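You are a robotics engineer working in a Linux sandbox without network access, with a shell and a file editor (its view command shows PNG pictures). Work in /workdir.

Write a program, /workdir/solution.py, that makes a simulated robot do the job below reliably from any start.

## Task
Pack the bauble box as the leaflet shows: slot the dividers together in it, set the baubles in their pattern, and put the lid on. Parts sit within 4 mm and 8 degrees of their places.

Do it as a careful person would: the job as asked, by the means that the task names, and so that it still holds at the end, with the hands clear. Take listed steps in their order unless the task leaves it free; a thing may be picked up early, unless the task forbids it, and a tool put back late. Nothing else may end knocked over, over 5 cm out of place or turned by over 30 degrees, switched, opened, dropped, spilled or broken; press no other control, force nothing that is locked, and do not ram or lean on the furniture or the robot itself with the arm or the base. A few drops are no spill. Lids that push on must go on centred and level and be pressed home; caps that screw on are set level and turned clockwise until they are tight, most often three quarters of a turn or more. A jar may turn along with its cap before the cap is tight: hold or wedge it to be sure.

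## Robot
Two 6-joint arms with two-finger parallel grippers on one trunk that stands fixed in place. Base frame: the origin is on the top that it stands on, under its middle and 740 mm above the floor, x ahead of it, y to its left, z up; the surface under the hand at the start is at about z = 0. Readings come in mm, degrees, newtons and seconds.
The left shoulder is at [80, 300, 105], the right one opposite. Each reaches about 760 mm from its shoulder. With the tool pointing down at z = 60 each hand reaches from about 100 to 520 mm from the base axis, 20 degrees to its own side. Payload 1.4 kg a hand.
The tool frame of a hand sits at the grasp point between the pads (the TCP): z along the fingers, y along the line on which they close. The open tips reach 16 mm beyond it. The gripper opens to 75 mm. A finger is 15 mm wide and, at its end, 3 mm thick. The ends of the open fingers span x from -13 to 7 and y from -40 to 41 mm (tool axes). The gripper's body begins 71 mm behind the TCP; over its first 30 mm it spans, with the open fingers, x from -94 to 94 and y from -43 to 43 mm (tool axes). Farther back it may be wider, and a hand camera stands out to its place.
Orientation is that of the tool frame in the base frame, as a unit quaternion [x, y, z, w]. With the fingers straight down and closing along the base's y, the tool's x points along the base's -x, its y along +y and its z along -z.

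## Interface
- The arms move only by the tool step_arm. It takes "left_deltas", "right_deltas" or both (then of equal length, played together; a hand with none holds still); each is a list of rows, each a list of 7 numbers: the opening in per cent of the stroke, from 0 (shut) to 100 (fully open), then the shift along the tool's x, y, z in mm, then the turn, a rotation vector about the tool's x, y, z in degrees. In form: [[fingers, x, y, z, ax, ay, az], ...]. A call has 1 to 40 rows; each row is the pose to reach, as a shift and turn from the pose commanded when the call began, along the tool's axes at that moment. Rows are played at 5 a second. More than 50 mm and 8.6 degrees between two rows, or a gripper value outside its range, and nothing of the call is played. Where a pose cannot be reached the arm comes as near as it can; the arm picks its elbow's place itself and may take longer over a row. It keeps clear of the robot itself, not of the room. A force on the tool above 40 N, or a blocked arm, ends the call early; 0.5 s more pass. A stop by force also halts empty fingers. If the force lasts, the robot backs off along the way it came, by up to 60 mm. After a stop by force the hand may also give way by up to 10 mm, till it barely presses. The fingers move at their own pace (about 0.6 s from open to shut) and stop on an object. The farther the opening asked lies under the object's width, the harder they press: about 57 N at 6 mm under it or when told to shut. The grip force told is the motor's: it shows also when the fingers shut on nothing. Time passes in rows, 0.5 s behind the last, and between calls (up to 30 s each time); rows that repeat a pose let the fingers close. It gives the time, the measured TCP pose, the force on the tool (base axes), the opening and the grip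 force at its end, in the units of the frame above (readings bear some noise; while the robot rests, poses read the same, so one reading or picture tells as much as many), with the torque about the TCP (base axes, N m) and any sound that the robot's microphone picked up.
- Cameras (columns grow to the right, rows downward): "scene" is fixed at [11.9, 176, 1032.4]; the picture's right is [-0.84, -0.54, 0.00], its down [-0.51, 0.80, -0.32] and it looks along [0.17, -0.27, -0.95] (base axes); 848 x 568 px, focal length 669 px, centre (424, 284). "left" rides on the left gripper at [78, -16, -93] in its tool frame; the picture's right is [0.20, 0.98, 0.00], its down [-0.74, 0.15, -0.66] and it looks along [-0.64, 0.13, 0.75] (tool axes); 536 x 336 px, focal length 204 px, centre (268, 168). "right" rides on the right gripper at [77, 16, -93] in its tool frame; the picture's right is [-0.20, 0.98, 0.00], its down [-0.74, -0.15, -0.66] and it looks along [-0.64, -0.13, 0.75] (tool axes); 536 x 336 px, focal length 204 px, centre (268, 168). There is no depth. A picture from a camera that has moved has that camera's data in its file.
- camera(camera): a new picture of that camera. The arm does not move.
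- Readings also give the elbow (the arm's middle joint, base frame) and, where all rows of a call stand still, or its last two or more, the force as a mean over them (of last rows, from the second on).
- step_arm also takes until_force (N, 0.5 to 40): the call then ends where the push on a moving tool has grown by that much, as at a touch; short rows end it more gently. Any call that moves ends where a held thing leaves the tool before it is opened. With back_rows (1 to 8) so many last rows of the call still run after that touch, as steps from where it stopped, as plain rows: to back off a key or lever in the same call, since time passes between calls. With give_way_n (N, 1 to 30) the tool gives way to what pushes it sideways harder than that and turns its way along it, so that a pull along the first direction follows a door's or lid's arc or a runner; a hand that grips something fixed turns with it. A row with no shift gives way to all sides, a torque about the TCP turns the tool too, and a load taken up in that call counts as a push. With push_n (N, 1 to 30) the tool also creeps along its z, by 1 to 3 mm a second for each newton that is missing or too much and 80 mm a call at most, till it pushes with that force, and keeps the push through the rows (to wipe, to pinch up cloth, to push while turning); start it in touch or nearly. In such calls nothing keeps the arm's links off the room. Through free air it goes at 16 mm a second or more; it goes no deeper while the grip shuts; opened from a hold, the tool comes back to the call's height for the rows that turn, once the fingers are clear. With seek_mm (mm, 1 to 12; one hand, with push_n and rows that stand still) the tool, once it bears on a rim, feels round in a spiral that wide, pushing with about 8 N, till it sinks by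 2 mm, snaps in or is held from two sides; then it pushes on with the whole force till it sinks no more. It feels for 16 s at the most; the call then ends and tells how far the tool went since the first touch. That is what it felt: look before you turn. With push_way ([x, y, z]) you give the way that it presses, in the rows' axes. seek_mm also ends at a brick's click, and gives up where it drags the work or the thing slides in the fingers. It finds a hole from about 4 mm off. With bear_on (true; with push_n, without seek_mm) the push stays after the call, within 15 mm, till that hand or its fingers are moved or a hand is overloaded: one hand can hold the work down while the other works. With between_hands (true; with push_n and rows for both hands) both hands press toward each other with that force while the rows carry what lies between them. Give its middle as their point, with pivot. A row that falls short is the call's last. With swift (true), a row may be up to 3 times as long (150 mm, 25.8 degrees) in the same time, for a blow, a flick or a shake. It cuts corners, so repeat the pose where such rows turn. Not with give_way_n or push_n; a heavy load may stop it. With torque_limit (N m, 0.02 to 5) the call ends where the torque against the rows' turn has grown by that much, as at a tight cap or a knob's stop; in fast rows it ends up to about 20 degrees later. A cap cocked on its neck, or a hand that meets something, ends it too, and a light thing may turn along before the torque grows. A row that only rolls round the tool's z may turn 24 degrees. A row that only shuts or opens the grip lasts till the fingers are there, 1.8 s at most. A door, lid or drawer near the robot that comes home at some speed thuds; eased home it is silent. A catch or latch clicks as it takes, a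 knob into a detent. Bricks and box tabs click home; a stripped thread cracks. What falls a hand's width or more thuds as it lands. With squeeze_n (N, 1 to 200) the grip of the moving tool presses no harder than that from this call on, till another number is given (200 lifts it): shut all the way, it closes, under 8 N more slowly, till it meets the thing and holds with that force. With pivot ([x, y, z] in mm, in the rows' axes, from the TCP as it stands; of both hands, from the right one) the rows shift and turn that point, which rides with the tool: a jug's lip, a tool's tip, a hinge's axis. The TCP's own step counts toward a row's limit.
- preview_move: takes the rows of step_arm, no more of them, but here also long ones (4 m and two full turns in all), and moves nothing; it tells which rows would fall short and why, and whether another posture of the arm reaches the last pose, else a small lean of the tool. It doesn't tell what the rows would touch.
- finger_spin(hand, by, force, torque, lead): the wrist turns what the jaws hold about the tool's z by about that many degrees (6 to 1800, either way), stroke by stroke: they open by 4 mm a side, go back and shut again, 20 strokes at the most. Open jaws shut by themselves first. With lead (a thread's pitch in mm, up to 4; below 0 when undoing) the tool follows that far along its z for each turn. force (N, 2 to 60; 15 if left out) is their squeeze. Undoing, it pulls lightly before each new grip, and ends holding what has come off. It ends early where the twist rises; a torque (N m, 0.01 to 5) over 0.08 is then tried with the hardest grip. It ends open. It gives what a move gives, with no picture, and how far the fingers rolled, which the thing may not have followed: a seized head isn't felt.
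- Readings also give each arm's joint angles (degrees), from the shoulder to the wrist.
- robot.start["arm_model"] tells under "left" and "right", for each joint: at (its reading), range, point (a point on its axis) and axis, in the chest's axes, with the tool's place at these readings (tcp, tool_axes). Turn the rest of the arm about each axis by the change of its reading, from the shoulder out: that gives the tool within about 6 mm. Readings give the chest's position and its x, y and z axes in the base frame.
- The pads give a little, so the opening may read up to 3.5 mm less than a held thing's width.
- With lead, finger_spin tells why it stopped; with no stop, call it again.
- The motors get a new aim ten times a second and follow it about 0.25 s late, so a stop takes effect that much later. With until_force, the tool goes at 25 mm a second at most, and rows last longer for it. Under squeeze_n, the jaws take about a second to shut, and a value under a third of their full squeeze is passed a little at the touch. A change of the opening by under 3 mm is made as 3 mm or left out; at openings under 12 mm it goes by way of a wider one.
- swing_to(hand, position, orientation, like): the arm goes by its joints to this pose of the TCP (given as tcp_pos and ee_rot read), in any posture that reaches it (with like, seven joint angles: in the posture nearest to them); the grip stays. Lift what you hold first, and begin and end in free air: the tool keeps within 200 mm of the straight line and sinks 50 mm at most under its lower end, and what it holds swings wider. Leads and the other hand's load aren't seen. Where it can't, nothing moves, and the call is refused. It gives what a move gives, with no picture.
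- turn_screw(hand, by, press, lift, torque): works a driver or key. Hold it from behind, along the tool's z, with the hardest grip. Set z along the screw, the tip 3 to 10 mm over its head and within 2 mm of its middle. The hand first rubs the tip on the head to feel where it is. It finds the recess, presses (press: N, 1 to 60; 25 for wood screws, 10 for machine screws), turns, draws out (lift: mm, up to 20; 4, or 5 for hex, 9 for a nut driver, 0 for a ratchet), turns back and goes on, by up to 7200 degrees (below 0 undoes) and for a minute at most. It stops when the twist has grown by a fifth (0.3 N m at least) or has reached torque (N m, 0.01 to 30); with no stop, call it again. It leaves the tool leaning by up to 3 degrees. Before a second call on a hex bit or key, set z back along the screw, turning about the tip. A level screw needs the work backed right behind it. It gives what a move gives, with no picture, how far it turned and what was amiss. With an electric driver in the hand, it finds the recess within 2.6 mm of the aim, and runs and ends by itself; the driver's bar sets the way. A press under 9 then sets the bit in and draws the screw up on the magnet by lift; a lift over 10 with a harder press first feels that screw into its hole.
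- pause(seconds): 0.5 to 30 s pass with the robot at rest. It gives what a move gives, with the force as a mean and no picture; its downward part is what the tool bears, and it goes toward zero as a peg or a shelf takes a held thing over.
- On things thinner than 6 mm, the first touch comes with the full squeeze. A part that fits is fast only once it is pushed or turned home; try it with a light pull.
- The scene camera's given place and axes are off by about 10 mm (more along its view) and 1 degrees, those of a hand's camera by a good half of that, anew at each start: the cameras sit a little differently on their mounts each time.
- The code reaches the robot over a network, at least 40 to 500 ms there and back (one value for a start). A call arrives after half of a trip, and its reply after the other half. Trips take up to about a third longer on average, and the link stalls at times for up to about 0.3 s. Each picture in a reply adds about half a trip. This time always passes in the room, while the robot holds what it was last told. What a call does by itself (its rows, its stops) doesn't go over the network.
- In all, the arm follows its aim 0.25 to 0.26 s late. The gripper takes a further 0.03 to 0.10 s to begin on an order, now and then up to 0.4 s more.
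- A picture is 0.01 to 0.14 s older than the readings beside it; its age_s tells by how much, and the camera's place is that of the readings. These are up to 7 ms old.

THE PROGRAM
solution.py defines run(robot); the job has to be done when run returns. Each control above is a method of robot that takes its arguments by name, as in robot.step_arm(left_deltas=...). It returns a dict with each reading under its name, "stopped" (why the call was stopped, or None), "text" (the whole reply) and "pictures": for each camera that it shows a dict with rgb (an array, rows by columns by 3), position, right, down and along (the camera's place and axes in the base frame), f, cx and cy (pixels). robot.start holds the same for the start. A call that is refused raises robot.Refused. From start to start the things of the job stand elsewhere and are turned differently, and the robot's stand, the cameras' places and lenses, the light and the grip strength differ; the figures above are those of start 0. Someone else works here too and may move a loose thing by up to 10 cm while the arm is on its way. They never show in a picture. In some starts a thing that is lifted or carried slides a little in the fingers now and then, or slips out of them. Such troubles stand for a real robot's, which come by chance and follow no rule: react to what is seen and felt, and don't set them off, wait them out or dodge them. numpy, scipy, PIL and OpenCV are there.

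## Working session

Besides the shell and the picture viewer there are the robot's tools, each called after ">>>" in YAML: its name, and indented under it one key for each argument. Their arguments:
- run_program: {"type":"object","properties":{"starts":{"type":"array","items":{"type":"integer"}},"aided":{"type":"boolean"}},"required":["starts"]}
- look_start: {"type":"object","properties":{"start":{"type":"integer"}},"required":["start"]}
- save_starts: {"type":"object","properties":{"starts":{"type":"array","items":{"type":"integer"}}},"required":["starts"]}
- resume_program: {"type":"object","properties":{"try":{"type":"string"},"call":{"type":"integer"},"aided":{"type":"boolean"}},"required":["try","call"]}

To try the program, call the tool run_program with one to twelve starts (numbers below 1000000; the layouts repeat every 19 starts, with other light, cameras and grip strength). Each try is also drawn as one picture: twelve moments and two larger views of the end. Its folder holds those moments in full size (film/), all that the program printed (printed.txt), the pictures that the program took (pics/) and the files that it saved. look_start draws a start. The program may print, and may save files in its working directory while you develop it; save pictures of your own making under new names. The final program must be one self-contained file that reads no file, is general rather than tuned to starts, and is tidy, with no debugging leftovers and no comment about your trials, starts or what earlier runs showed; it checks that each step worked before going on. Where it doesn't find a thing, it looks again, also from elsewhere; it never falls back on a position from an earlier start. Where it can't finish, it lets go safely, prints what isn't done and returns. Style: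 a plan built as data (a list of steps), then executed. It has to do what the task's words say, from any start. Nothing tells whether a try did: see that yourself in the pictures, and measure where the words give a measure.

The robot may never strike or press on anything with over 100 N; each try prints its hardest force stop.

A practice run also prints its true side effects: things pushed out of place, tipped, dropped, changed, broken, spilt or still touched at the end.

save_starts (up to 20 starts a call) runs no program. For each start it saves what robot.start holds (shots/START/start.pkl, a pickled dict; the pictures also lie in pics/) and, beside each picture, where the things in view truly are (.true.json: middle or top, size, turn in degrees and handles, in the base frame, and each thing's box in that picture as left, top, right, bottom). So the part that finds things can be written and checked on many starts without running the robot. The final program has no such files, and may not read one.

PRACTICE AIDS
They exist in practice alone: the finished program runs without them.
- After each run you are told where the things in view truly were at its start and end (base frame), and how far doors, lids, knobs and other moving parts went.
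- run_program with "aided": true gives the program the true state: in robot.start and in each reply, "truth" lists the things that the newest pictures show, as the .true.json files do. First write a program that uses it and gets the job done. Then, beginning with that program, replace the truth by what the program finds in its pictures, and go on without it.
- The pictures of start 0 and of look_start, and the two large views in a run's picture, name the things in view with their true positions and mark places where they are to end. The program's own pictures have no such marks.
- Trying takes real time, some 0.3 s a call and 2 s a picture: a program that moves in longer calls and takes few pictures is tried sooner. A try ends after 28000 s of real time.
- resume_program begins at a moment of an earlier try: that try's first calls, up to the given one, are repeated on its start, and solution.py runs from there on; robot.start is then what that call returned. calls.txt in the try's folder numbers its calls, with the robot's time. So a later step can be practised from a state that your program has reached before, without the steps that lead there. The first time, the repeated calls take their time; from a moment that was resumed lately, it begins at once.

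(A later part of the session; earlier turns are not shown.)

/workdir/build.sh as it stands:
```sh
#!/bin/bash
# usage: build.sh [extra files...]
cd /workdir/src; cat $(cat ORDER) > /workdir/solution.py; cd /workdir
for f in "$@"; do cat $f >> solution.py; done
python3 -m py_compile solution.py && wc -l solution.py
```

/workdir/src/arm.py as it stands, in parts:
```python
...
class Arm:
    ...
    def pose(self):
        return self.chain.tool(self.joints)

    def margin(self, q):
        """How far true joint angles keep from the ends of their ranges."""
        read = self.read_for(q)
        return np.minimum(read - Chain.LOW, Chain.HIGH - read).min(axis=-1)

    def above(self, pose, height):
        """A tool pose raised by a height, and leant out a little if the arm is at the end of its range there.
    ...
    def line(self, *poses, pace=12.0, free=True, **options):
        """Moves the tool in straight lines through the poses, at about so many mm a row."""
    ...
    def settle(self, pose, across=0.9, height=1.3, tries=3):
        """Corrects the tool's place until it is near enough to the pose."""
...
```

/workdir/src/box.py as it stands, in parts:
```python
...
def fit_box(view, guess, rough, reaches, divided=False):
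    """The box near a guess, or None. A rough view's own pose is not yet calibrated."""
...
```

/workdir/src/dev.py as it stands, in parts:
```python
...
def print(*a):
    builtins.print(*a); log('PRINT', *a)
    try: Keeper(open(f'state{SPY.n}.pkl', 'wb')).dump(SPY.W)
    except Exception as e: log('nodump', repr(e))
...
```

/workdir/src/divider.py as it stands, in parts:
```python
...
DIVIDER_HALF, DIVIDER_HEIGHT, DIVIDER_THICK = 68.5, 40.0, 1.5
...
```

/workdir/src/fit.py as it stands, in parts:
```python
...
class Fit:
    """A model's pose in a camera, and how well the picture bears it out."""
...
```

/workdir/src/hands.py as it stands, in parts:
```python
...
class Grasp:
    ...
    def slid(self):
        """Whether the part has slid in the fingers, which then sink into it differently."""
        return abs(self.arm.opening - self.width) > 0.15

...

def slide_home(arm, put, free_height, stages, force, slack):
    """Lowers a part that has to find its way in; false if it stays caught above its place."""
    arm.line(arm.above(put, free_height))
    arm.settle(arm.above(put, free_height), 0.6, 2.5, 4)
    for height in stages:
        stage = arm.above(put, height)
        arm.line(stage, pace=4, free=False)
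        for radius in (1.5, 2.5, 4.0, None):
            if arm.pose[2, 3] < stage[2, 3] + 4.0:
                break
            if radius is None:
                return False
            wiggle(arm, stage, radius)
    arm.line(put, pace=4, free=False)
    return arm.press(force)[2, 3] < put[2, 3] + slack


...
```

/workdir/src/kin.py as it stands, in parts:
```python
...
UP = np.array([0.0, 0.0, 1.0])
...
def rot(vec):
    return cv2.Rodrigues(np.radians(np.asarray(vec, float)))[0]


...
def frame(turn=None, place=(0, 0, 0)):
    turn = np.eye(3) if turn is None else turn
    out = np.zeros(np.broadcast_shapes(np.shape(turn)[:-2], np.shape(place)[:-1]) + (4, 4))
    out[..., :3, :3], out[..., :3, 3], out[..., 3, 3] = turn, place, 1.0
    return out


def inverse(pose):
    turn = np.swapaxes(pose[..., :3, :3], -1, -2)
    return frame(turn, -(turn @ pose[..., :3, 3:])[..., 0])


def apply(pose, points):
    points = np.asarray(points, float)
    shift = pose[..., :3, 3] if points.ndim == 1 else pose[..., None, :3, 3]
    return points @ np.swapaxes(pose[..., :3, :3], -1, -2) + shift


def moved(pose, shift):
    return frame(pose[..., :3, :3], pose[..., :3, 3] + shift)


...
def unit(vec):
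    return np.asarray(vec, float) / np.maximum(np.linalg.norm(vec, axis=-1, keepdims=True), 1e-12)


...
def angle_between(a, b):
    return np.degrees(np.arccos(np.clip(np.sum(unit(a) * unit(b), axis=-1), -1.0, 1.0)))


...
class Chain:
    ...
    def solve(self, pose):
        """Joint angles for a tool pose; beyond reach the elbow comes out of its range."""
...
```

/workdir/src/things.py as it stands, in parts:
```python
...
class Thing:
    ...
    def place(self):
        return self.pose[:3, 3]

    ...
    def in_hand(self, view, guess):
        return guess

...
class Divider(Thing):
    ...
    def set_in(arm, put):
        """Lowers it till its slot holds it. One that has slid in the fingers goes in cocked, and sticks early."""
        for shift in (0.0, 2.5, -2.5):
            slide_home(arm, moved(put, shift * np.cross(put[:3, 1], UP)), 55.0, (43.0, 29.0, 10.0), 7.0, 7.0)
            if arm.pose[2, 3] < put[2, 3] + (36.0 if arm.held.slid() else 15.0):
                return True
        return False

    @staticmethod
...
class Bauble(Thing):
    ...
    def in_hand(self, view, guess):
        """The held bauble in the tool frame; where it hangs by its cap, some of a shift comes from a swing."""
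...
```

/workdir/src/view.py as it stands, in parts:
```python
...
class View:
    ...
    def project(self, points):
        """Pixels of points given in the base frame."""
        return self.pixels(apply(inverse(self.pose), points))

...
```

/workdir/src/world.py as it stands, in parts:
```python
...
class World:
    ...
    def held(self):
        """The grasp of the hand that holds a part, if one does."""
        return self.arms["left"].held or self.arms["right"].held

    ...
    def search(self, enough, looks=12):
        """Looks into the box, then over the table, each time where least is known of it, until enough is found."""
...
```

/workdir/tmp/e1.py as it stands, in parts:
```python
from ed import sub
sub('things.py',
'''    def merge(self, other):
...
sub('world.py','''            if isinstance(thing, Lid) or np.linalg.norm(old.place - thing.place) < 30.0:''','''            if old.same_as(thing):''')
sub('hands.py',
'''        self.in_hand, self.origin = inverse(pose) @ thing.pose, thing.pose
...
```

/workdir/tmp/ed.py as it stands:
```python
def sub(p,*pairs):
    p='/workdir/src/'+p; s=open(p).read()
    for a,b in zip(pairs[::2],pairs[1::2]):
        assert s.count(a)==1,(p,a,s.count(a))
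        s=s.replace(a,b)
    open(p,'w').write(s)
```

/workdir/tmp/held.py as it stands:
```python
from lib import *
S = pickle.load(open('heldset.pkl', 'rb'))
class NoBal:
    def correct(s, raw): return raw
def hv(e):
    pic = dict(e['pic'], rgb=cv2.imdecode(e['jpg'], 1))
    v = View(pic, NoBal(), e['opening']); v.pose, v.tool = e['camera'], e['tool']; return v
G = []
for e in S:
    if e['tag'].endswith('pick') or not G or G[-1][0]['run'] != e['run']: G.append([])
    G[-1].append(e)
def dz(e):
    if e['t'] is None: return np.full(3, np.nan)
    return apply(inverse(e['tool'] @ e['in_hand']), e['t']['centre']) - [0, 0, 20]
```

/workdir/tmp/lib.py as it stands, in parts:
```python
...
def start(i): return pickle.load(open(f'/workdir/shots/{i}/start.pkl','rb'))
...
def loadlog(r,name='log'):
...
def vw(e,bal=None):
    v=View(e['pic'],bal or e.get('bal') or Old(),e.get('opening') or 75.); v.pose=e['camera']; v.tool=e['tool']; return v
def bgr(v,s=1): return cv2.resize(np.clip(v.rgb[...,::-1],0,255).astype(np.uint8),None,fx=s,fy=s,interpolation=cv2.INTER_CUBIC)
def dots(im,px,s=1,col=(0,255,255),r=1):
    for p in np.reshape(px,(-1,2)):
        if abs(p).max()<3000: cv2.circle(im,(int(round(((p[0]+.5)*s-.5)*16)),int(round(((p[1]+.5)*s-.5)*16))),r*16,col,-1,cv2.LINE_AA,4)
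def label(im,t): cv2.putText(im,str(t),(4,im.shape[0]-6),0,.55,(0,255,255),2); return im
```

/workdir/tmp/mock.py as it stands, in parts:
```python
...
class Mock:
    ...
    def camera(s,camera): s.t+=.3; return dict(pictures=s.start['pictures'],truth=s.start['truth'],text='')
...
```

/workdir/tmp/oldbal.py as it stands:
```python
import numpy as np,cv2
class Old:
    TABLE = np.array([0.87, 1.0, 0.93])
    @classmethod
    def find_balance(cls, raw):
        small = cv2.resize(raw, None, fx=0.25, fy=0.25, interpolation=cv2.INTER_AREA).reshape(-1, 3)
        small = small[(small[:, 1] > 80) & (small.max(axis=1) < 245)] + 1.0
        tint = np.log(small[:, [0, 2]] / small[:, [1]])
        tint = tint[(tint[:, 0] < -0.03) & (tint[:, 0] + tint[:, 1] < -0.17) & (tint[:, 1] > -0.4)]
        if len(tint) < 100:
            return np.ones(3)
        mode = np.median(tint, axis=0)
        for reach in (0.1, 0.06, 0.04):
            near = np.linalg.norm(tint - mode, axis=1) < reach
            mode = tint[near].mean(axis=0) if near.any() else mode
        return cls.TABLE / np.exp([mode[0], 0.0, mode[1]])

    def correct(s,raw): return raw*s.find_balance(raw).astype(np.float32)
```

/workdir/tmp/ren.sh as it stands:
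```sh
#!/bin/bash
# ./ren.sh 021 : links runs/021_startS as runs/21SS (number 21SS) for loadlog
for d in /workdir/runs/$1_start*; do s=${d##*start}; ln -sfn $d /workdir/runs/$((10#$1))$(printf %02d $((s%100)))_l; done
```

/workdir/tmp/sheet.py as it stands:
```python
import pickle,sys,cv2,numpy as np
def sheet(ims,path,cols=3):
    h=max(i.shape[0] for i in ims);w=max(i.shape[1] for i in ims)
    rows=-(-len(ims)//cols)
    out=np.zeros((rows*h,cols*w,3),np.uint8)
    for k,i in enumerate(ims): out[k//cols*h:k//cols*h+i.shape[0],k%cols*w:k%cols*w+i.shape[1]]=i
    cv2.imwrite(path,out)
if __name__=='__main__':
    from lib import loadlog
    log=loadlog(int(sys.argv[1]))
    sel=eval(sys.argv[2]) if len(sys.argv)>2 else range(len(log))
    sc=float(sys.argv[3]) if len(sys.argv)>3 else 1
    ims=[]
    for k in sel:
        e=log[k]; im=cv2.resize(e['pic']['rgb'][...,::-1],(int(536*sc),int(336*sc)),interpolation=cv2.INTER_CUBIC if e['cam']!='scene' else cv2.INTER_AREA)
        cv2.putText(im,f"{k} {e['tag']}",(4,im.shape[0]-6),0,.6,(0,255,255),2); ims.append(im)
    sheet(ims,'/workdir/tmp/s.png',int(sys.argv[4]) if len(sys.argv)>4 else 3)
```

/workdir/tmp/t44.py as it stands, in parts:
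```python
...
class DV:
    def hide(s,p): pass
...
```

View /workdir/tmp/s.png

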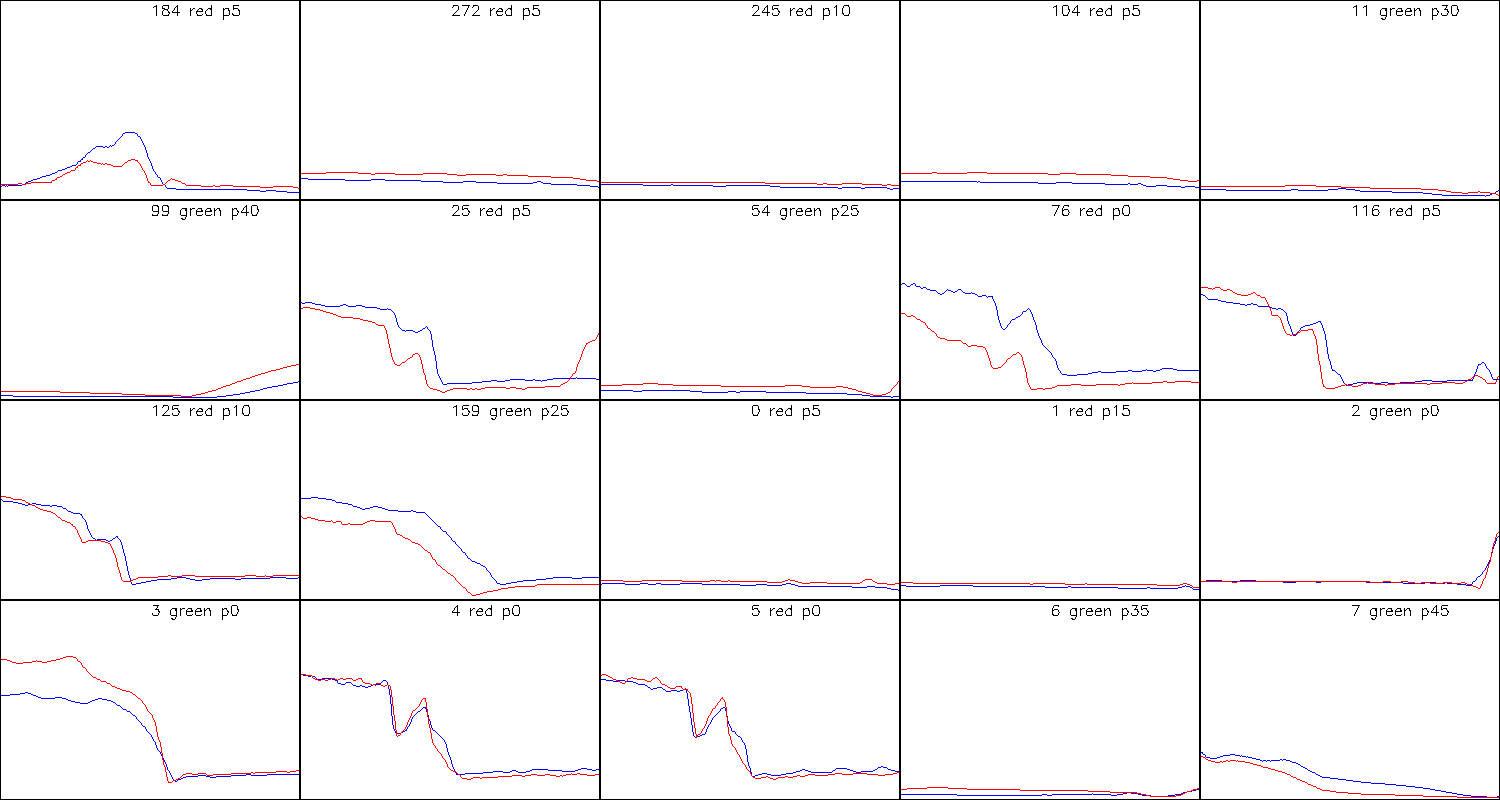

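```bash
cd /workdir && cat > src/probe2.py <<'EOF'


def run(robot):
    import pickle
    out = [robot.start, robot.camera(camera="left"), robot.camera(camera="scene")]
    pickle.dump(out, open("probe.pkl", "wb"))
    for r in out[1:]:
        for t in r["truth"]:
            if "box" in t["name"] or "divider" in t["name"]: print(t)
    print(robot.start["text"])
EOF
./build.sh src/probe2.py
```

```text
2509 solution.py
```

>>> resume_program:
  try: "049_start210"
  call: 153
  aided: true

```text
start 210: the program ran to its end; ended at 243 s after 2 calls; force stops 0; side effects: baubles green strip1 is still touched; picture: runs/051_start210/film.png
truly, at the start (base frame, mm): bauble box middle [302.0, 149.0, 27.0], turned -137.0 degrees; red divider middle [402.0, 393.0, 26.0], turned -90.0 degrees; red divider middle [450.0, 392.0, 26.0], turned -90.0 degrees; green divider middle [417.0, -105.0, 26.0], turned -92.0 degrees; green divider middle [465.0, -107.0, 26.0], turned -92.0 degrees; silver bauble middle [233.0, -162.0, 33.0], turned -92.0 degrees; gold bauble middle [169.0, -42.0, 21.0], turned -23.0 degrees; gold bauble middle [135.0, -190.0, 21.0], turned -173.0 degrees; gold bauble middle [357.0, -167.0, 33.0], turned -92.0 degrees; gold bauble middle [300.0, -36.0, 33.0], turned -92.0 degrees; red bauble middle [297.0, -100.0, 33.0], turned -92.0 degrees; red bauble middle [362.0, -39.0, 33.0], turned -92.0 degrees; red bauble middle [295.0, -164.0, 33.0], turned -92.0 degrees; red bauble middle [359.0, -103.0, 33.0], turned -92.0 degrees; window lid middle [272.0, 457.0, 37.0], turned -36.0 degrees; parts board middle [330.0, 393.0, 8.0], turned -90.0 degrees
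truly, at the end (base frame, mm): bauble box middle [300.0, 147.0, 27.0], turned -137.0 degrees; red divider middle [316.0, 131.0, 24.0], turned -137.0 degrees; red divider middle [285.0, 164.0, 24.0], turned -137.0 degrees; green divider middle [284.0, 132.0, 24.0], turned -47.0 degrees; green divider middle [315.0, 166.0, 76.0], turned -47.0 degrees; silver bauble middle [233.0, -162.0, 33.0], turned -92.0 degrees; gold bauble middle [169.0, -42.0, 21.0], turned -23.0 degrees; gold bauble middle [135.0, -190.0, 21.0], turned -173.0 degrees; gold bauble middle [357.0, -167.0, 33.0], turned -92.0 degrees; gold bauble middle [300.0, -36.0, 33.0], turned -92.0 degrees; red bauble middle [297.0, -100.0, 33.0], turned -92.0 degrees; red bauble middle [362.0, -39.0, 33.0], turned -92.0 degrees; red bauble middle [295.0, -164.0, 33.0], turned -92.0 degrees; red bauble middle [359.0, -103.0, 33.0], turned -92.0 degrees; window lid middle [272.0, 457.0, 37.0], turned -36.0 degrees; parts board middle [331.0, 393.0, 8.0], turned -90.0 degrees
{'name': 'bauble box', 'centre': [300.0, 147.0, 27.0], 'size': [144.0, 144.0, 54.0], 'yaw': -137.0, 'tilt': 0, 'foot_top_z': [0.0, 54.0]}
{'name': 'red divider', 'centre': [316.0, 131.0, 24.0], 'size': [137.0, 3.0, 40.0], 'yaw': -137.0, 'tilt': 0, 'foot_top_z': [4.0, 44.0]}
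{'name': 'red divider', 'centre': [285.0, 164.0, 24.0], 'size': [137.0, 3.0, 40.0], 'yaw': -137.0, 'tilt': 0, 'foot_top_z': [4.0, 44.0]}
{'name': 'green divider', 'centre': [284.0, 132.0, 24.0], 'size': [137.0, 3.0, 40.0], 'yaw': -47.0, 'tilt': 1, 'foot_top_z': [4.0, 44.0]}
{'name': 'green divider', 'centre': [315.0, 166.0, 77.0], 'size': [137.0, 3.0, 40.0], 'yaw': -47.0, 'tilt': 0, 'foot_top_z': [56.0, 97.0]}
{'name': 'bauble box', 'centre': [300.0, 147.0, 27.0], 'size': [144.0, 144.0, 54.0], 'yaw': -137.0, 'tilt': 0, 'foot_top_z': [0.0, 54.0]}
{'name': 'red divider', 'centre': [316.0, 131.0, 24.0], 'size': [137.0, 3.0, 40.0], 'yaw': -137.0, 'tilt': 0, 'foot_top_z': [4.0, 44.0]}
{'name': 'red divider', 'centre': [285.0, 164.0, 24.0], 'size': [137.0, 3.0, 40.0], 'yaw': -137.0, 'tilt': 0, 'foot_top_z': [4.0, 44.0]}
{'name': 'green divider', 'centre': [284.0, 132.0, 24.0], 'size': [137.0, 3.0, 40.0], 'yaw': -47.0, 'tilt': 1, 'foot_top_z': [4.0, 44.0]}
{'name': 'green divider', 'centre': [315.0, 166.0, 76.0], 'size': [137.0, 3.0, 40.0], 'yaw': -47.0, 'tilt': 0, 'foot_top_z': [56.0, 97.0]}
t: 242.3
left_tcp_pos: [320.0, 155.7, 99.2]
left_ee_rot: [0.368, 0.859, -0.137, 0.33]
left_force: [-2.2, 0.0, 1.3]
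left_torque: [0.0, 0.02, 0.07]
left_opening: 1.6
left_grasp_force: 58.9
left_joint angles: [23.3, -20.5, 0.0, 134.0, 26.8, 75.2, -17.8]
left_elbow: [-6.0, 329.0, 352.0]
right_tcp_pos: [248.9, -462.6, 213.1]
right_ee_rot: [0.316, 0.921, -0.075, 0.213]
right_force: [-0.1, -0.1, -0.5]
right_torque: [-0.01, 0.03, 0.01]
right_opening: 75.2
right_grasp_force: 0.1
right_joint angles: [-41.0, -16.1, 0.0, 99.0, 70.9, 88.8, -2.9]
right_elbow: [19.9, -265.0, 359.0]
left joints allow a turn about the tool's z of: [100.0, -140.0]
chest position: [-0.2, 0.0, 105.1]
chest axes: [[1.0, 0.0, 0.0], [0.0, 1.0, 0.0], [0.0, 0.0, 1.0]]
```

```bash
cd /workdir && awk '$1>185 && $1<275' runs/050_start210/dev.txt | cut -c1-210; cd tmp; cat > t125.py <<'EOF'
from held import *
rows = []
for n, g in enumerate(G):
    if len(g) < 2 or g[1]['t'] is None: continue
    sgn = -np.sign(g[0]['in_hand'][0, 0])   # +: away from the camera
    rows.append([n, angle_between(g[0]['in_hand'][:3,2], -UP), dz(g[0])[0] * sgn, dz(g[1])[0] * sgn, dz(g[0])[2], dz(g[1])[2], g[0]['col'] == 'green', g[0]['cam'] == 'left'])
R = np.array(rows)
for lo, hi in ((0, 12), (12, 27), (27, 60)):
    for gr in (0, 1):
        m = (R[:, 1] >= lo) & (R[:, 1] < hi) & (R[:, 6] == gr)
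        if m.any(): print(lo, hi, gr, m.sum(), 'mean', R[m, 2:6].mean(0), 'sd', R[m, 2:6].std(0), 'max', np.abs(R[m, 2:6]).max(0))
EOF
python3 t125.py
```

```text
 186.5 #113 p24   pick None left the green divider cost 11 rel 35 open 1.6 [ 44.6  48.8  43.9  62.7  64.2 -41.5]
 189.6 #115 p25     held open 1.6 [21.1  0.  30.6] | est-true [ 1.  -1.8  0. ] tilt 0/0 dyaw -0.4 
 189.6 #115 p25   over True [ 35.  -21.3 129.7  38.   82.3  -9.7]
 202.2 #124 p25       press [284.2 131.3  40.8] after [285.  131.1  41.4]
 202.2 #124 p25   slide_home True
 202.2 #125 p26     held open 1.6 [21.1  0.  30.6] | est-true [ 2.3 -1.2  0.2] tilt 0/0 dyaw -0.2 
 202.2 #125 p26     stays True
 217.0 #137 p26      down [ 1.3 -0.2  3.2]
 219.7 #139 p26       press [283.7 131.9  60.2] after [284.8 131.5  61.7]
 224.7 #142 p27   sits True [283.8 131.1   3.6] SLOT| est-true [-0.5  0.3  0. ] tilt 0/0 dyaw -1.0
 224.7 #142 p27 STEP green divider in the first notches None
 227.2 #144 p28     refit True [ 464.2 -109.     6. ] | est-true [-0.8 -2.   0. ] tilt 0/0 dyaw -0.2 
 227.2 #144 p28   inspect the green divider True [ 464.2 -109.     6. ] | est-true [-0.8 -2.   0. ] tilt 0/0 dyaw -0.2
 232.8 #146 p29     refit False [ 464.2 -109.     6. ] | est-true [-0.8 -2.   0. ] tilt 0/0 dyaw -0.2 
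 238.3 #150 p29       line come_down z 42 miss [-2.2  1.1 -8. ] [ 0.6  0.6 -0.6] F [2.9, -2.5, 0.2]
 240.1 #152 p29      down [-0.3 -0.6 -2.6]
 241.5 #154 p30     held open 1.6 [23.3 -0.  22.6] | est-true [-0.2 -1.1  0. ] tilt 0/0 dyaw -0.3 
 244.0 #155 p30   pick None left the green divider cost 16 rel 40 open 1.6 [ 40.3  50.2  48.8  50.9  59.  -44. ]
 247.0 #157 p31     held open 1.6 [23.3 -0.  22.6] | est-true [ 1.4 -1.1  0.8] tilt 0/0 dyaw -0.3 
 247.0 #157 p31   over True [ 23.2 -19.5 133.1  30.2  74.4 -18.7]
 248.3 #158 p31       line slide_home z 92 miss [-1.4 -0.2 -3.6] [ 0.5  0.7 -0.1] F [-0.8, -0.2, 0.4]
 253.8 #163 p31       line slide_home z 66 miss [-0.9  0.9 -3.9] [ 0.2  0.9 -0.3] F [2.6, 0.0, 1.3]
 259.8 #167 p31       press [322.8 159.8  36.3] after [323.1 159.5  37.2]
 259.8 #167 p31   slide_home True
 259.8 #168 p32     held open 1.6 [23.3 -0.  22.6] | est-true [ 1.8 -1.1  1. ] tilt 0/0 dyaw 0.4 
 259.8 #168 p32     stays False
 264.0 #171 p33     held open 1.6 [23.3 -0.  22.6] | est-true [ 1.7 -0.5  0.7] tilt 1/1 dyaw -0.3 
 264.0 #171 p33   over True [ 22.9 -19.1 133.   30.9  74.1 -18.8]
0 12 0 160 mean [ 1.63  1.21  0.04 -0.45] sd [7.68 7.63 0.19 1.05] max [49.33 49.09  1.    5.11]
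0 12 1 28 mean [ 0.29 -0.46 -0.    0.1 ] sd [0.67 0.87 0.   0.66] max [1.64 2.48 0.01 1.41]
12 27 0 7 mean [ 0.12 -0.78 -0.   -0.52] sd [0.7  1.32 0.   0.82] max [1.22 2.82 0.   2.38]
12 27 1 73 mean [-0.36 -0.83  0.09 -0.13] sd [1.24 1.38 0.34 1.16] max [3.57 3.44 2.   3.83]
27 60 1 59 mean [-0.86 -1.2   0.15  0.15] sd [0.85 1.11 0.36 0.99] max [3.67 5.52 1.   3.81]
```

```bash
cd /workdir; echo stays; cat runs/04[678]_start*/dev.txt runs/050*/dev.txt | grep -c "stays True"; grep "stays False" runs/04[678]_start*/dev.txt | cut -c1-80; cd tmp; cat > t126.py <<'EOF'
import glob, re, os
for f in sorted(glob.glob('/workdir/runs/0[2-5][0-9]_start*/dev.txt')):
    if int(f.split('/')[-2][:3]) < 27: continue
    cur = None
    for l in open(f):
        if ' pick ' in l and 'divider' in l: cur = dict(pick=l.split('the ')[1].split(' open')[0], ev=[])
        elif cur is not None:
            if 'line wiggle' in l or 'line slide_home' in l:
                m = re.search(r'line (\w+) z (\d+) miss \[\s*(\S+)\s+(\S+)\s+(\S+?)\s*\]', l)
                if m and float(m[5]) > 3.9: cur['ev'].append(f'{m[1][0]}{m[2]}+{float(m[5]):.0f}')
            elif 'slide_home False' in l: cur['ev'].append('FALSE')
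            elif 'stays False' in l: cur['ev'].append('nostay')
            elif 'sits False' in l: cur['ev'].append('NOSIT')
            elif 'STEP' in l:
                if cur['ev']: print(f.split('/')[-2], cur['pick'], ' '.join(cur['ev'])[:150])
                cur = None
EOF
python3 t126.py
```

```text
stays
92
runs/046_start103/dev.txt: 317.7 #180 p34     stays False
027_start40 red divider cost 6 rel 5 s85+5 w85+5 w85+5 w85+5 FALSE s43+4
027_start42 green divider cost 14 rel 40 s82+6 w82+6 w82+6 nostay s82+4 w82+5 w82+5 w82+4 FALSE
027_start43 red divider cost 3 rel 5 s74+12 w74+12
027_start46 red divider cost 3 rel 0 s43+5
027_start49 red divider cost 3 rel 0 s38+6
027_start49 red divider cost 3 rel 0 s38+6
029_start51 red divider cost 3 rel 5 s43+5
029_start51 green divider cost 13 rel 40 s80+4 nostay
029_start53 red divider cost 3 rel 5 s53+7 w53+6 w53+6 s43+5
029_start56 red divider cost 3 rel 5 s42+5
029_start73 green divider cost 8 rel 0 s42+5
035_start1022 green divider cost 15 rel 30 s51+10
035_start68 red divider cost 3 rel 0 s39+7
043_start100 red divider cost 3 rel 5 s86+6 w86+6 w86+6 w86+6 FALSE s52+14 w52+12 w52+12 w52+11 FALSE
043_start103 green divider cost 15 rel 40 nostay
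043_start107 red divider cost 2 rel 5 s84+6 w84+6 w84+6 w84+6 FALSE
043_start109 red divider cost 4 rel 5 s87+6 w87+6 w87+6 w87+6 FALSE s86+5 w86+6 w86+6 w86+6 FALSE s87+6 w87+5 w87+6 w87+5 FALSE s86+5 w86+5 w86+5 w86+5 FALSE s49+6 w49+7
043_start109 red divider cost 4 rel 5 s86+6 w86+6 w86+6 w86+6 FALSE s87+5 w87+6 w87+5 w87+6 FALSE s87+5 w87+6 w87+6 w87+5 FALSE s86+6 w86+6 w86+6 w86+5 FALSE
043_start109 red divider cost 4 rel 5 s85+4 w85+6 w85+5 w85+5 FALSE s85+6 w85+6 w85+5 w85+5 FALSE s86+4 w86+5 w86+5 w86+4 FALSE s85+5 w85+6 w85+5 w85+5 FALSE
043_start109 red divider cost 4 rel 5 s86+6 w86+6 w86+6 w86+6 FALSE s85+6 w85+6 w85+6 w85+6 FALSE s85+6 w85+6 w85+6 w85+5 FALSE s86+5 w86+6 w86+5 w86+5 FALSE s48+7 w48+7 w48+7 w48+7 FALSE
043_start110 red divider cost 3 rel 5 s42+4
043_start111 green divider cost 8 rel 0 s87+4
046_start103 green divider cost 15 rel 40 nostay
046_start112 red divider cost 6 rel 10 s43+6
046_start112 green divider cost 8 rel 15 s87+5 w87+6 w87+5 w87+6 FALSE s87+5 w87+6 w87+6 w87+5 FALSE
046_start117 green divider cost 7 rel 15 s86+6 w86+5 w86+6 w86+5 FALSE s86+6 w86+6 w86+6 w86+5 FALSE
046_start53 red divider cost 3 rel 5 s53+11 w53+9 w53+8 w53+5 FALSE
047_start122 red divider cost 3 rel 0 s53+6 w53+5 s43+7
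050_start210 green divider cost 16 rel 40 nostay
```

```bash
cd /workdir/tmp && cat ../src/box.py | sed -n 1,62p; ./ren.sh 050; cat > t127.py <<'EOF'
from lib import *
tiles = []
for r in (4603, 5010, 4303, 2951, 2742):
    L = loadlog(r); txt = open(glob.glob(f'/workdir/runs/{r}_*/dev.txt')[0]).read().split('\n')
    k = [int(l.split()[2][1:]) - 1 for l in txt if 'stays False' in l][0]
    for e in L[:k]: vw(e)
    e = L[k]; v = vw(e); v.hide(apply(v.tool @ e['held'][1], Divider.CORNERS))
    fit = Fit(v, inverse(v.pose) @ e['box'], box_edges() if 'box_edges' in globals() and False else [], [1]*6, ()) if False else None
    im = bgr(v, 1)
    dots(im, v.project(apply(e['box'], [[x, y, 54] for x in np.linspace(-72, 72, 25) for y in (-72, 72)] + [[y, x, 54] for x in np.linspace(-72, 72, 25) for y in (-72, 72)])), 1)
    tiles.append(label(im, f'{r} {fit_box(v, e["box"], False, (10, 5, 3, 2)) is not None}'))
tiles.append(0 * tiles[0])
cv2.imwrite('s.png', np.vstack([np.hstack(tiles[i:i + 3]) for i in (0, 3)]))
EOF
python3 t127.py
```

```text
# Seeing the box.

BOX_HALF, BOX_INNER, BOX_HEIGHT, BOX_FLOOR = 72.0, 69.0, 54.0, 4.0
LANE, CELLS = 23.5, 47.0


def top_edges(middle, height, colour, weight):
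    """Both edges of the pale tops of four walls that stand so far from the box's middle."""
    edges = []
    for turn in (0, 90, 180, 270):
        for out in (1, -1):
            x = middle + 1.5 * out
            a, b, way = np.array([[x, -66, height], [x, 66, height], [out, 0, 0]]) @ rz(turn).T
            edges.append(Edge(a, b, way, colour, 1, weight))
    return edges


def wall_blocks():
    blocks = []
    for side in (-1, 1):
        low, high = sorted((side * BOX_INNER, side * BOX_HALF))
        blocks += [[[low, -BOX_HALF, 0], [high, BOX_HALF, BOX_HEIGHT]],
                   [[-BOX_HALF, low, 0], [BOX_HALF, high, BOX_HEIGHT]]]
    return blocks


def find_squares(view, image, z, half, band, count=3):
    """Likely poses of a level square whose border is bright in the image, best first."""
    laid, sight = view.from_above(image, z)
    laid, sight = (cv2.resize(part, None, fx=0.5, fy=0.5, interpolation=cv2.INTER_AREA) for part in (laid, sight))
    reach = int((half + band) * 0.72 / CELL) + 1
    spots = 2 * CELL * np.stack(np.meshgrid(*[np.arange(-reach, reach + 1)] * 2, indexing="ij"), axis=2)
    yaws, scores = np.arange(0.0, 90.0, 7.5), []
    for yaw in yaws:
        beyond = np.abs(spots @ rz(yaw)[:2, :2]).max(axis=2) - half
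        means = []
        for ring in (np.abs(beyond + band / 2 + 1) < band / 2, np.abs(beyond - band / 2 - 3) < band / 2):
            ring = ring.astype(np.float32) / ring.sum()
            means.append([cv2.filter2D(part, -1, ring, borderType=cv2.BORDER_CONSTANT) for part in (laid, sight)])
        (inner, inner_sight), (outer, outer_sight) = means
        scores.append((inner / (inner_sight + 0.02) - outer / (outer_sight + 0.02))
                      * np.sqrt(np.maximum(np.minimum(inner_sight, outer_sight), 0.0)))
    scores, found = np.array(scores), []
    for _ in range(count):
        turn, row, column = np.unravel_index(np.argmax(scores), scores.shape)
        if scores[turn, row, column] < 0.15:
            break
        found.append(flat_pose(*(MAP[0, 0] + CELL * (2 * np.array([row, column]) + 0.5)), z, yaws[turn]))
        scores[:, max(row - 5, 0):row + 6, max(column - 5, 0):column + 6] = 0.0
    return found


def fit_box(view, guess, rough, reaches, divided=False):
    """The box near a guess, or None. A rough view's own pose is not yet calibrated."""
    edges, blocks = top_edges(BOX_HALF - 1.5, BOX_HEIGHT, "plain" if divided else "pale", 1.0), ()
    if divided:
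        edges, blocks = edges + top_edges(LANE, BOX_FLOOR + DIVIDER_HEIGHT, "plain", 0.5), wall_blocks()
    spread = [6, 6, 10, 30, 30, 20] if rough else [0.2, 0.2, 10, 30, 30, 0.6]
    fit = Fit(view, inverse(view.pose) @ guess, edges, spread, reaches, view.covered(), blocks, glare=0.3)
    sides = fit.hits.reshape(-1, 4, 2).sum(axis=2) >= 10
```

View /workdir/tmp/s.png

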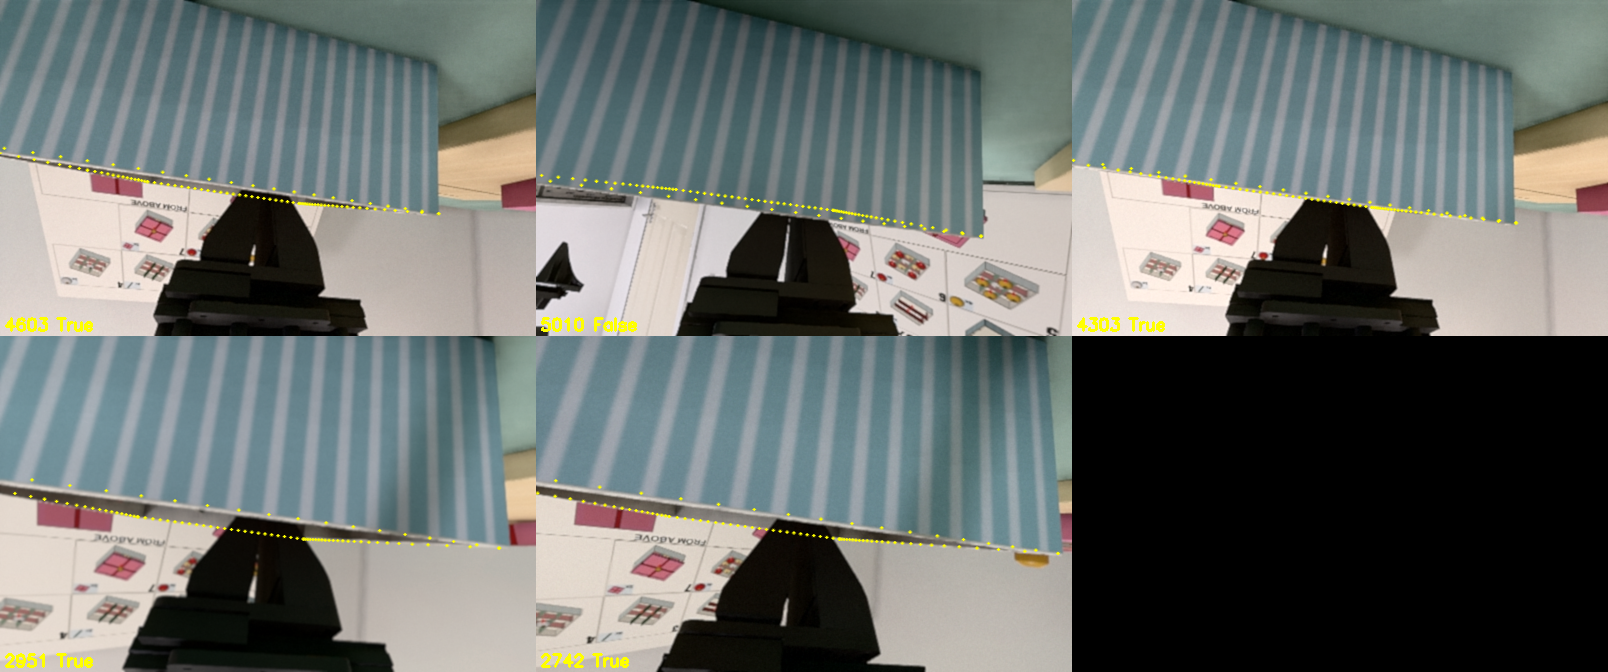

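```bash
cd /workdir/tmp && cp -r ../src ../src_049 && cat > e200.py <<'EOF'
from ed import sub
sub('things.py', '''        for shift in (0.0, 2.5, -2.5):
            slide_home(arm, moved(put, shift * np.cross(put[:3, 1], UP)), 55.0, (43.0, 29.0, 10.0), 7.0, 7.0)
            if arm.pose[2, 3] < put[2, 3] + (36.0 if arm.held.slid() else 15.0):
                return True
        return False
''', '''        for play in (2.0, 4.5):
            shift = play * unit(np.cross(put[:3, 1], UP))
            if hook_in(arm, moved(put, shift), moved(put, -shift)):
                slide_home(arm, moved(put, -shift), 43.0, (29.0, 10.0), 7.0, 7.0)
                return arm.pose[2, 3] < put[2, 3] + (36.0 if arm.held.slid() else 15.0)
        return False
''')
sub('hands.py', '''def slide_home(arm, put, free_height, stages, force, slack):
    """Lowers a part that has to find its way in; false if it stays caught above its place."""
    arm.line(arm.above(put, free_height))
    arm.settle(arm.above(put, free_height), 0.6, 2.5, 4)
''', '''def line_up(arm, pose):
    if np.linalg.norm(arm.pose[:3, 3] - pose[:3, 3]) > 4.0:
        arm.line(pose)
    arm.settle(pose, 0.6, 2.5, 4)


def hook_in(arm, beyond, put):
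    """Dips a divider's near end in behind the rim, draws it back to that wall and levels it; false if it is caught."""
    corner = apply(put, arm.held.in_hand[:3, 3]) - DIVIDER_HALF * np.cross(put[:3, 1], UP)
    for angle in (8.0, 5.0, 0.0):
        tilt = frame(None, corner) @ frame(rot(-angle * put[:3, 1])) @ frame(None, -corner)
        way = [arm.above(*stage) for stage in ((tilt @ beyond, 55.0), (tilt @ beyond, 43.0), (tilt @ put, 43.0))]
        if arm.margin(arm.chain.solve(np.array(way))).min() > 0.5:
            break
    line_up(arm, way[0])
    for poses in ([way[1]], [way[2], arm.above(put, 43.0)]):
        arm.line(*poses, pace=4, free=False)
        if arm.pose[2, 3] > poses[-1][2, 3] + 4.0:
            return False
    return True


def slide_home(arm, put, free_height, stages, force, slack):
    """Lowers a part that has to find its way in; false if it stays caught above its place."""
    line_up(arm, arm.above(put, free_height))
''')
EOF
python3 e200.py; sed -n 1,200p t44.py
```

```text
"""whole job on the kinematic mock, perception replaced by truth"""
from mock import *
import time, builtins
import lib
G=lib.__dict__
Mock.pause=lambda s,seconds:None
class DV:
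    def hide(s,p): pass
def look(arm):
    v=DV(); v.pose,v.tool,v.arm=arm.pose@arm.mount,arm.pose,arm; arm.robot.t+=.3; arm.robot.pics+=1; return v
Arm.look=look; World.note=lambda W,v:None; World.see_box=lambda W,v,**k:W.box; World.see_cells=lambda *a:None; World.see_table=lambda *a:None
Grasp.holding=lambda g:True; World.box_stays=lambda *a:True
for K in (Divider,Bauble,Lid):
    K.in_hand=lambda t,v,g:g; K.refit=lambda *a:True
def bref(t,W,v):
    tl=t.tilt; tl=min((0,29,61,90,119),key=lambda x:abs(x-tl)) if tl>7 else 0
    t.pose=frame(turn_onto(rz(bearing_of(t.axis))@ry(tl)@UP),t.place); t.n=getattr(t,'n',0)+1; return True
Bauble.refit=bref; Bauble.sure=lambda t:t.tilt<1 or t.n%2==0
def sits(t,W,p): W.look_at_box(p[:3,3],t.DISTANCES); return True
for K in (Divider,Bauble,Lid): K.sits=sits
G['empty_dimple']=lambda v,d:d
OUT=[]
_pick=G['pick']
def pk(W,g):
    OUT.append(f"{'~' if g.jaws is ROUND_THE_BALL else ''}{g.thing.colour[0]}{g.arm.side[0].upper()}{g.cost:.0f}"); _pick(W,g)
G['pick']=pk; G['print']=lambda *a:OUT.append('\n     <'+' '.join(map(str,a))+'>')
def setup(i,rng,shake=0):
    r=Mock(i); r.pics=0; W=World(r,PLAN); seen={}
    J=float(os.environ.get('J4',0))
    if J:
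        for a in W.arms.values():
            v=np.zeros(19); v[3]=J; v[14]=4.3*J; v[4]=rng.normal()*2.5; v[5]=rng.normal()*2.5; v[15]=rng.normal()*5; a.correct(v)
    for t in truth(i)+truth(i,'left')+truth(i,'right'): seen[(t['name'],tuple(t['centre']))]=t
    for (n,c),t in seen.items():
        c=np.array(c,float)
        if n=='bauble box': W.box=flat_pose(c[0],c[1],0,t['yaw'])
        if 'divider' in n: W.loose.append(Divider(n.split()[0],flat_pose(c[0],c[1],6,t['yaw'])))
        if n=='window lid': W.loose.append(Lid('pink',flat_pose(c[0],c[1],16,t['yaw'])))
        if n.endswith('bauble'):
            ax=rz(rng.random()*360)@ry(t['tilt'])@UP
            W.loose.append(Bauble(n.split()[0],frame(turn_onto(ax),c-3*ax),1))
    W.place_board('red'); W.place_board('green'); W.left_edge=max(580,W.boards['red'][1,3]+200 if 'red' in W.boards else 0)
    if shake:
        for _ in range(50):
            b=moved(W.box,rz(rng.random()*360)@[rng.uniform(60,100),0,0]); old=W.box; W.box=frame(None,[3000,0,0])
            pts=apply(b,grid(*[np.linspace(-72,72,9)]*2,(10,)).T); ok=W.around().gaps(pts).min()>3; W.box=b if ok else old
            if ok: break
    return W
if __name__=='__main__':
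  rng=np.random.default_rng(int(sys.argv[2]) if len(sys.argv)>2 else 0)
  for i in eval(sys.argv[1]):
    W=setup(i,rng,len(sys.argv)>3); OUT.clear(); t0=time.time()
    for step in PLAN:
        if W.wanted(step.kind,step.colour)>len(W.known(step.kind,step.colour)): OUT.append('?'); W.packed[step]=step.kind(step.colour,W.box@step.place,1.); W.done.add(step)
    work(W); clear_hands(W)
    if len(W.done)<len(PLAN): OUT.append('FAILED')
    builtins.print(i,W.box[:2,3].round(),' '.join(OUT[:40]),f't {W.robot.t:.0f} pics {W.robot.pics} cpu {time.time()-t0:.0f}',flush=True)
```

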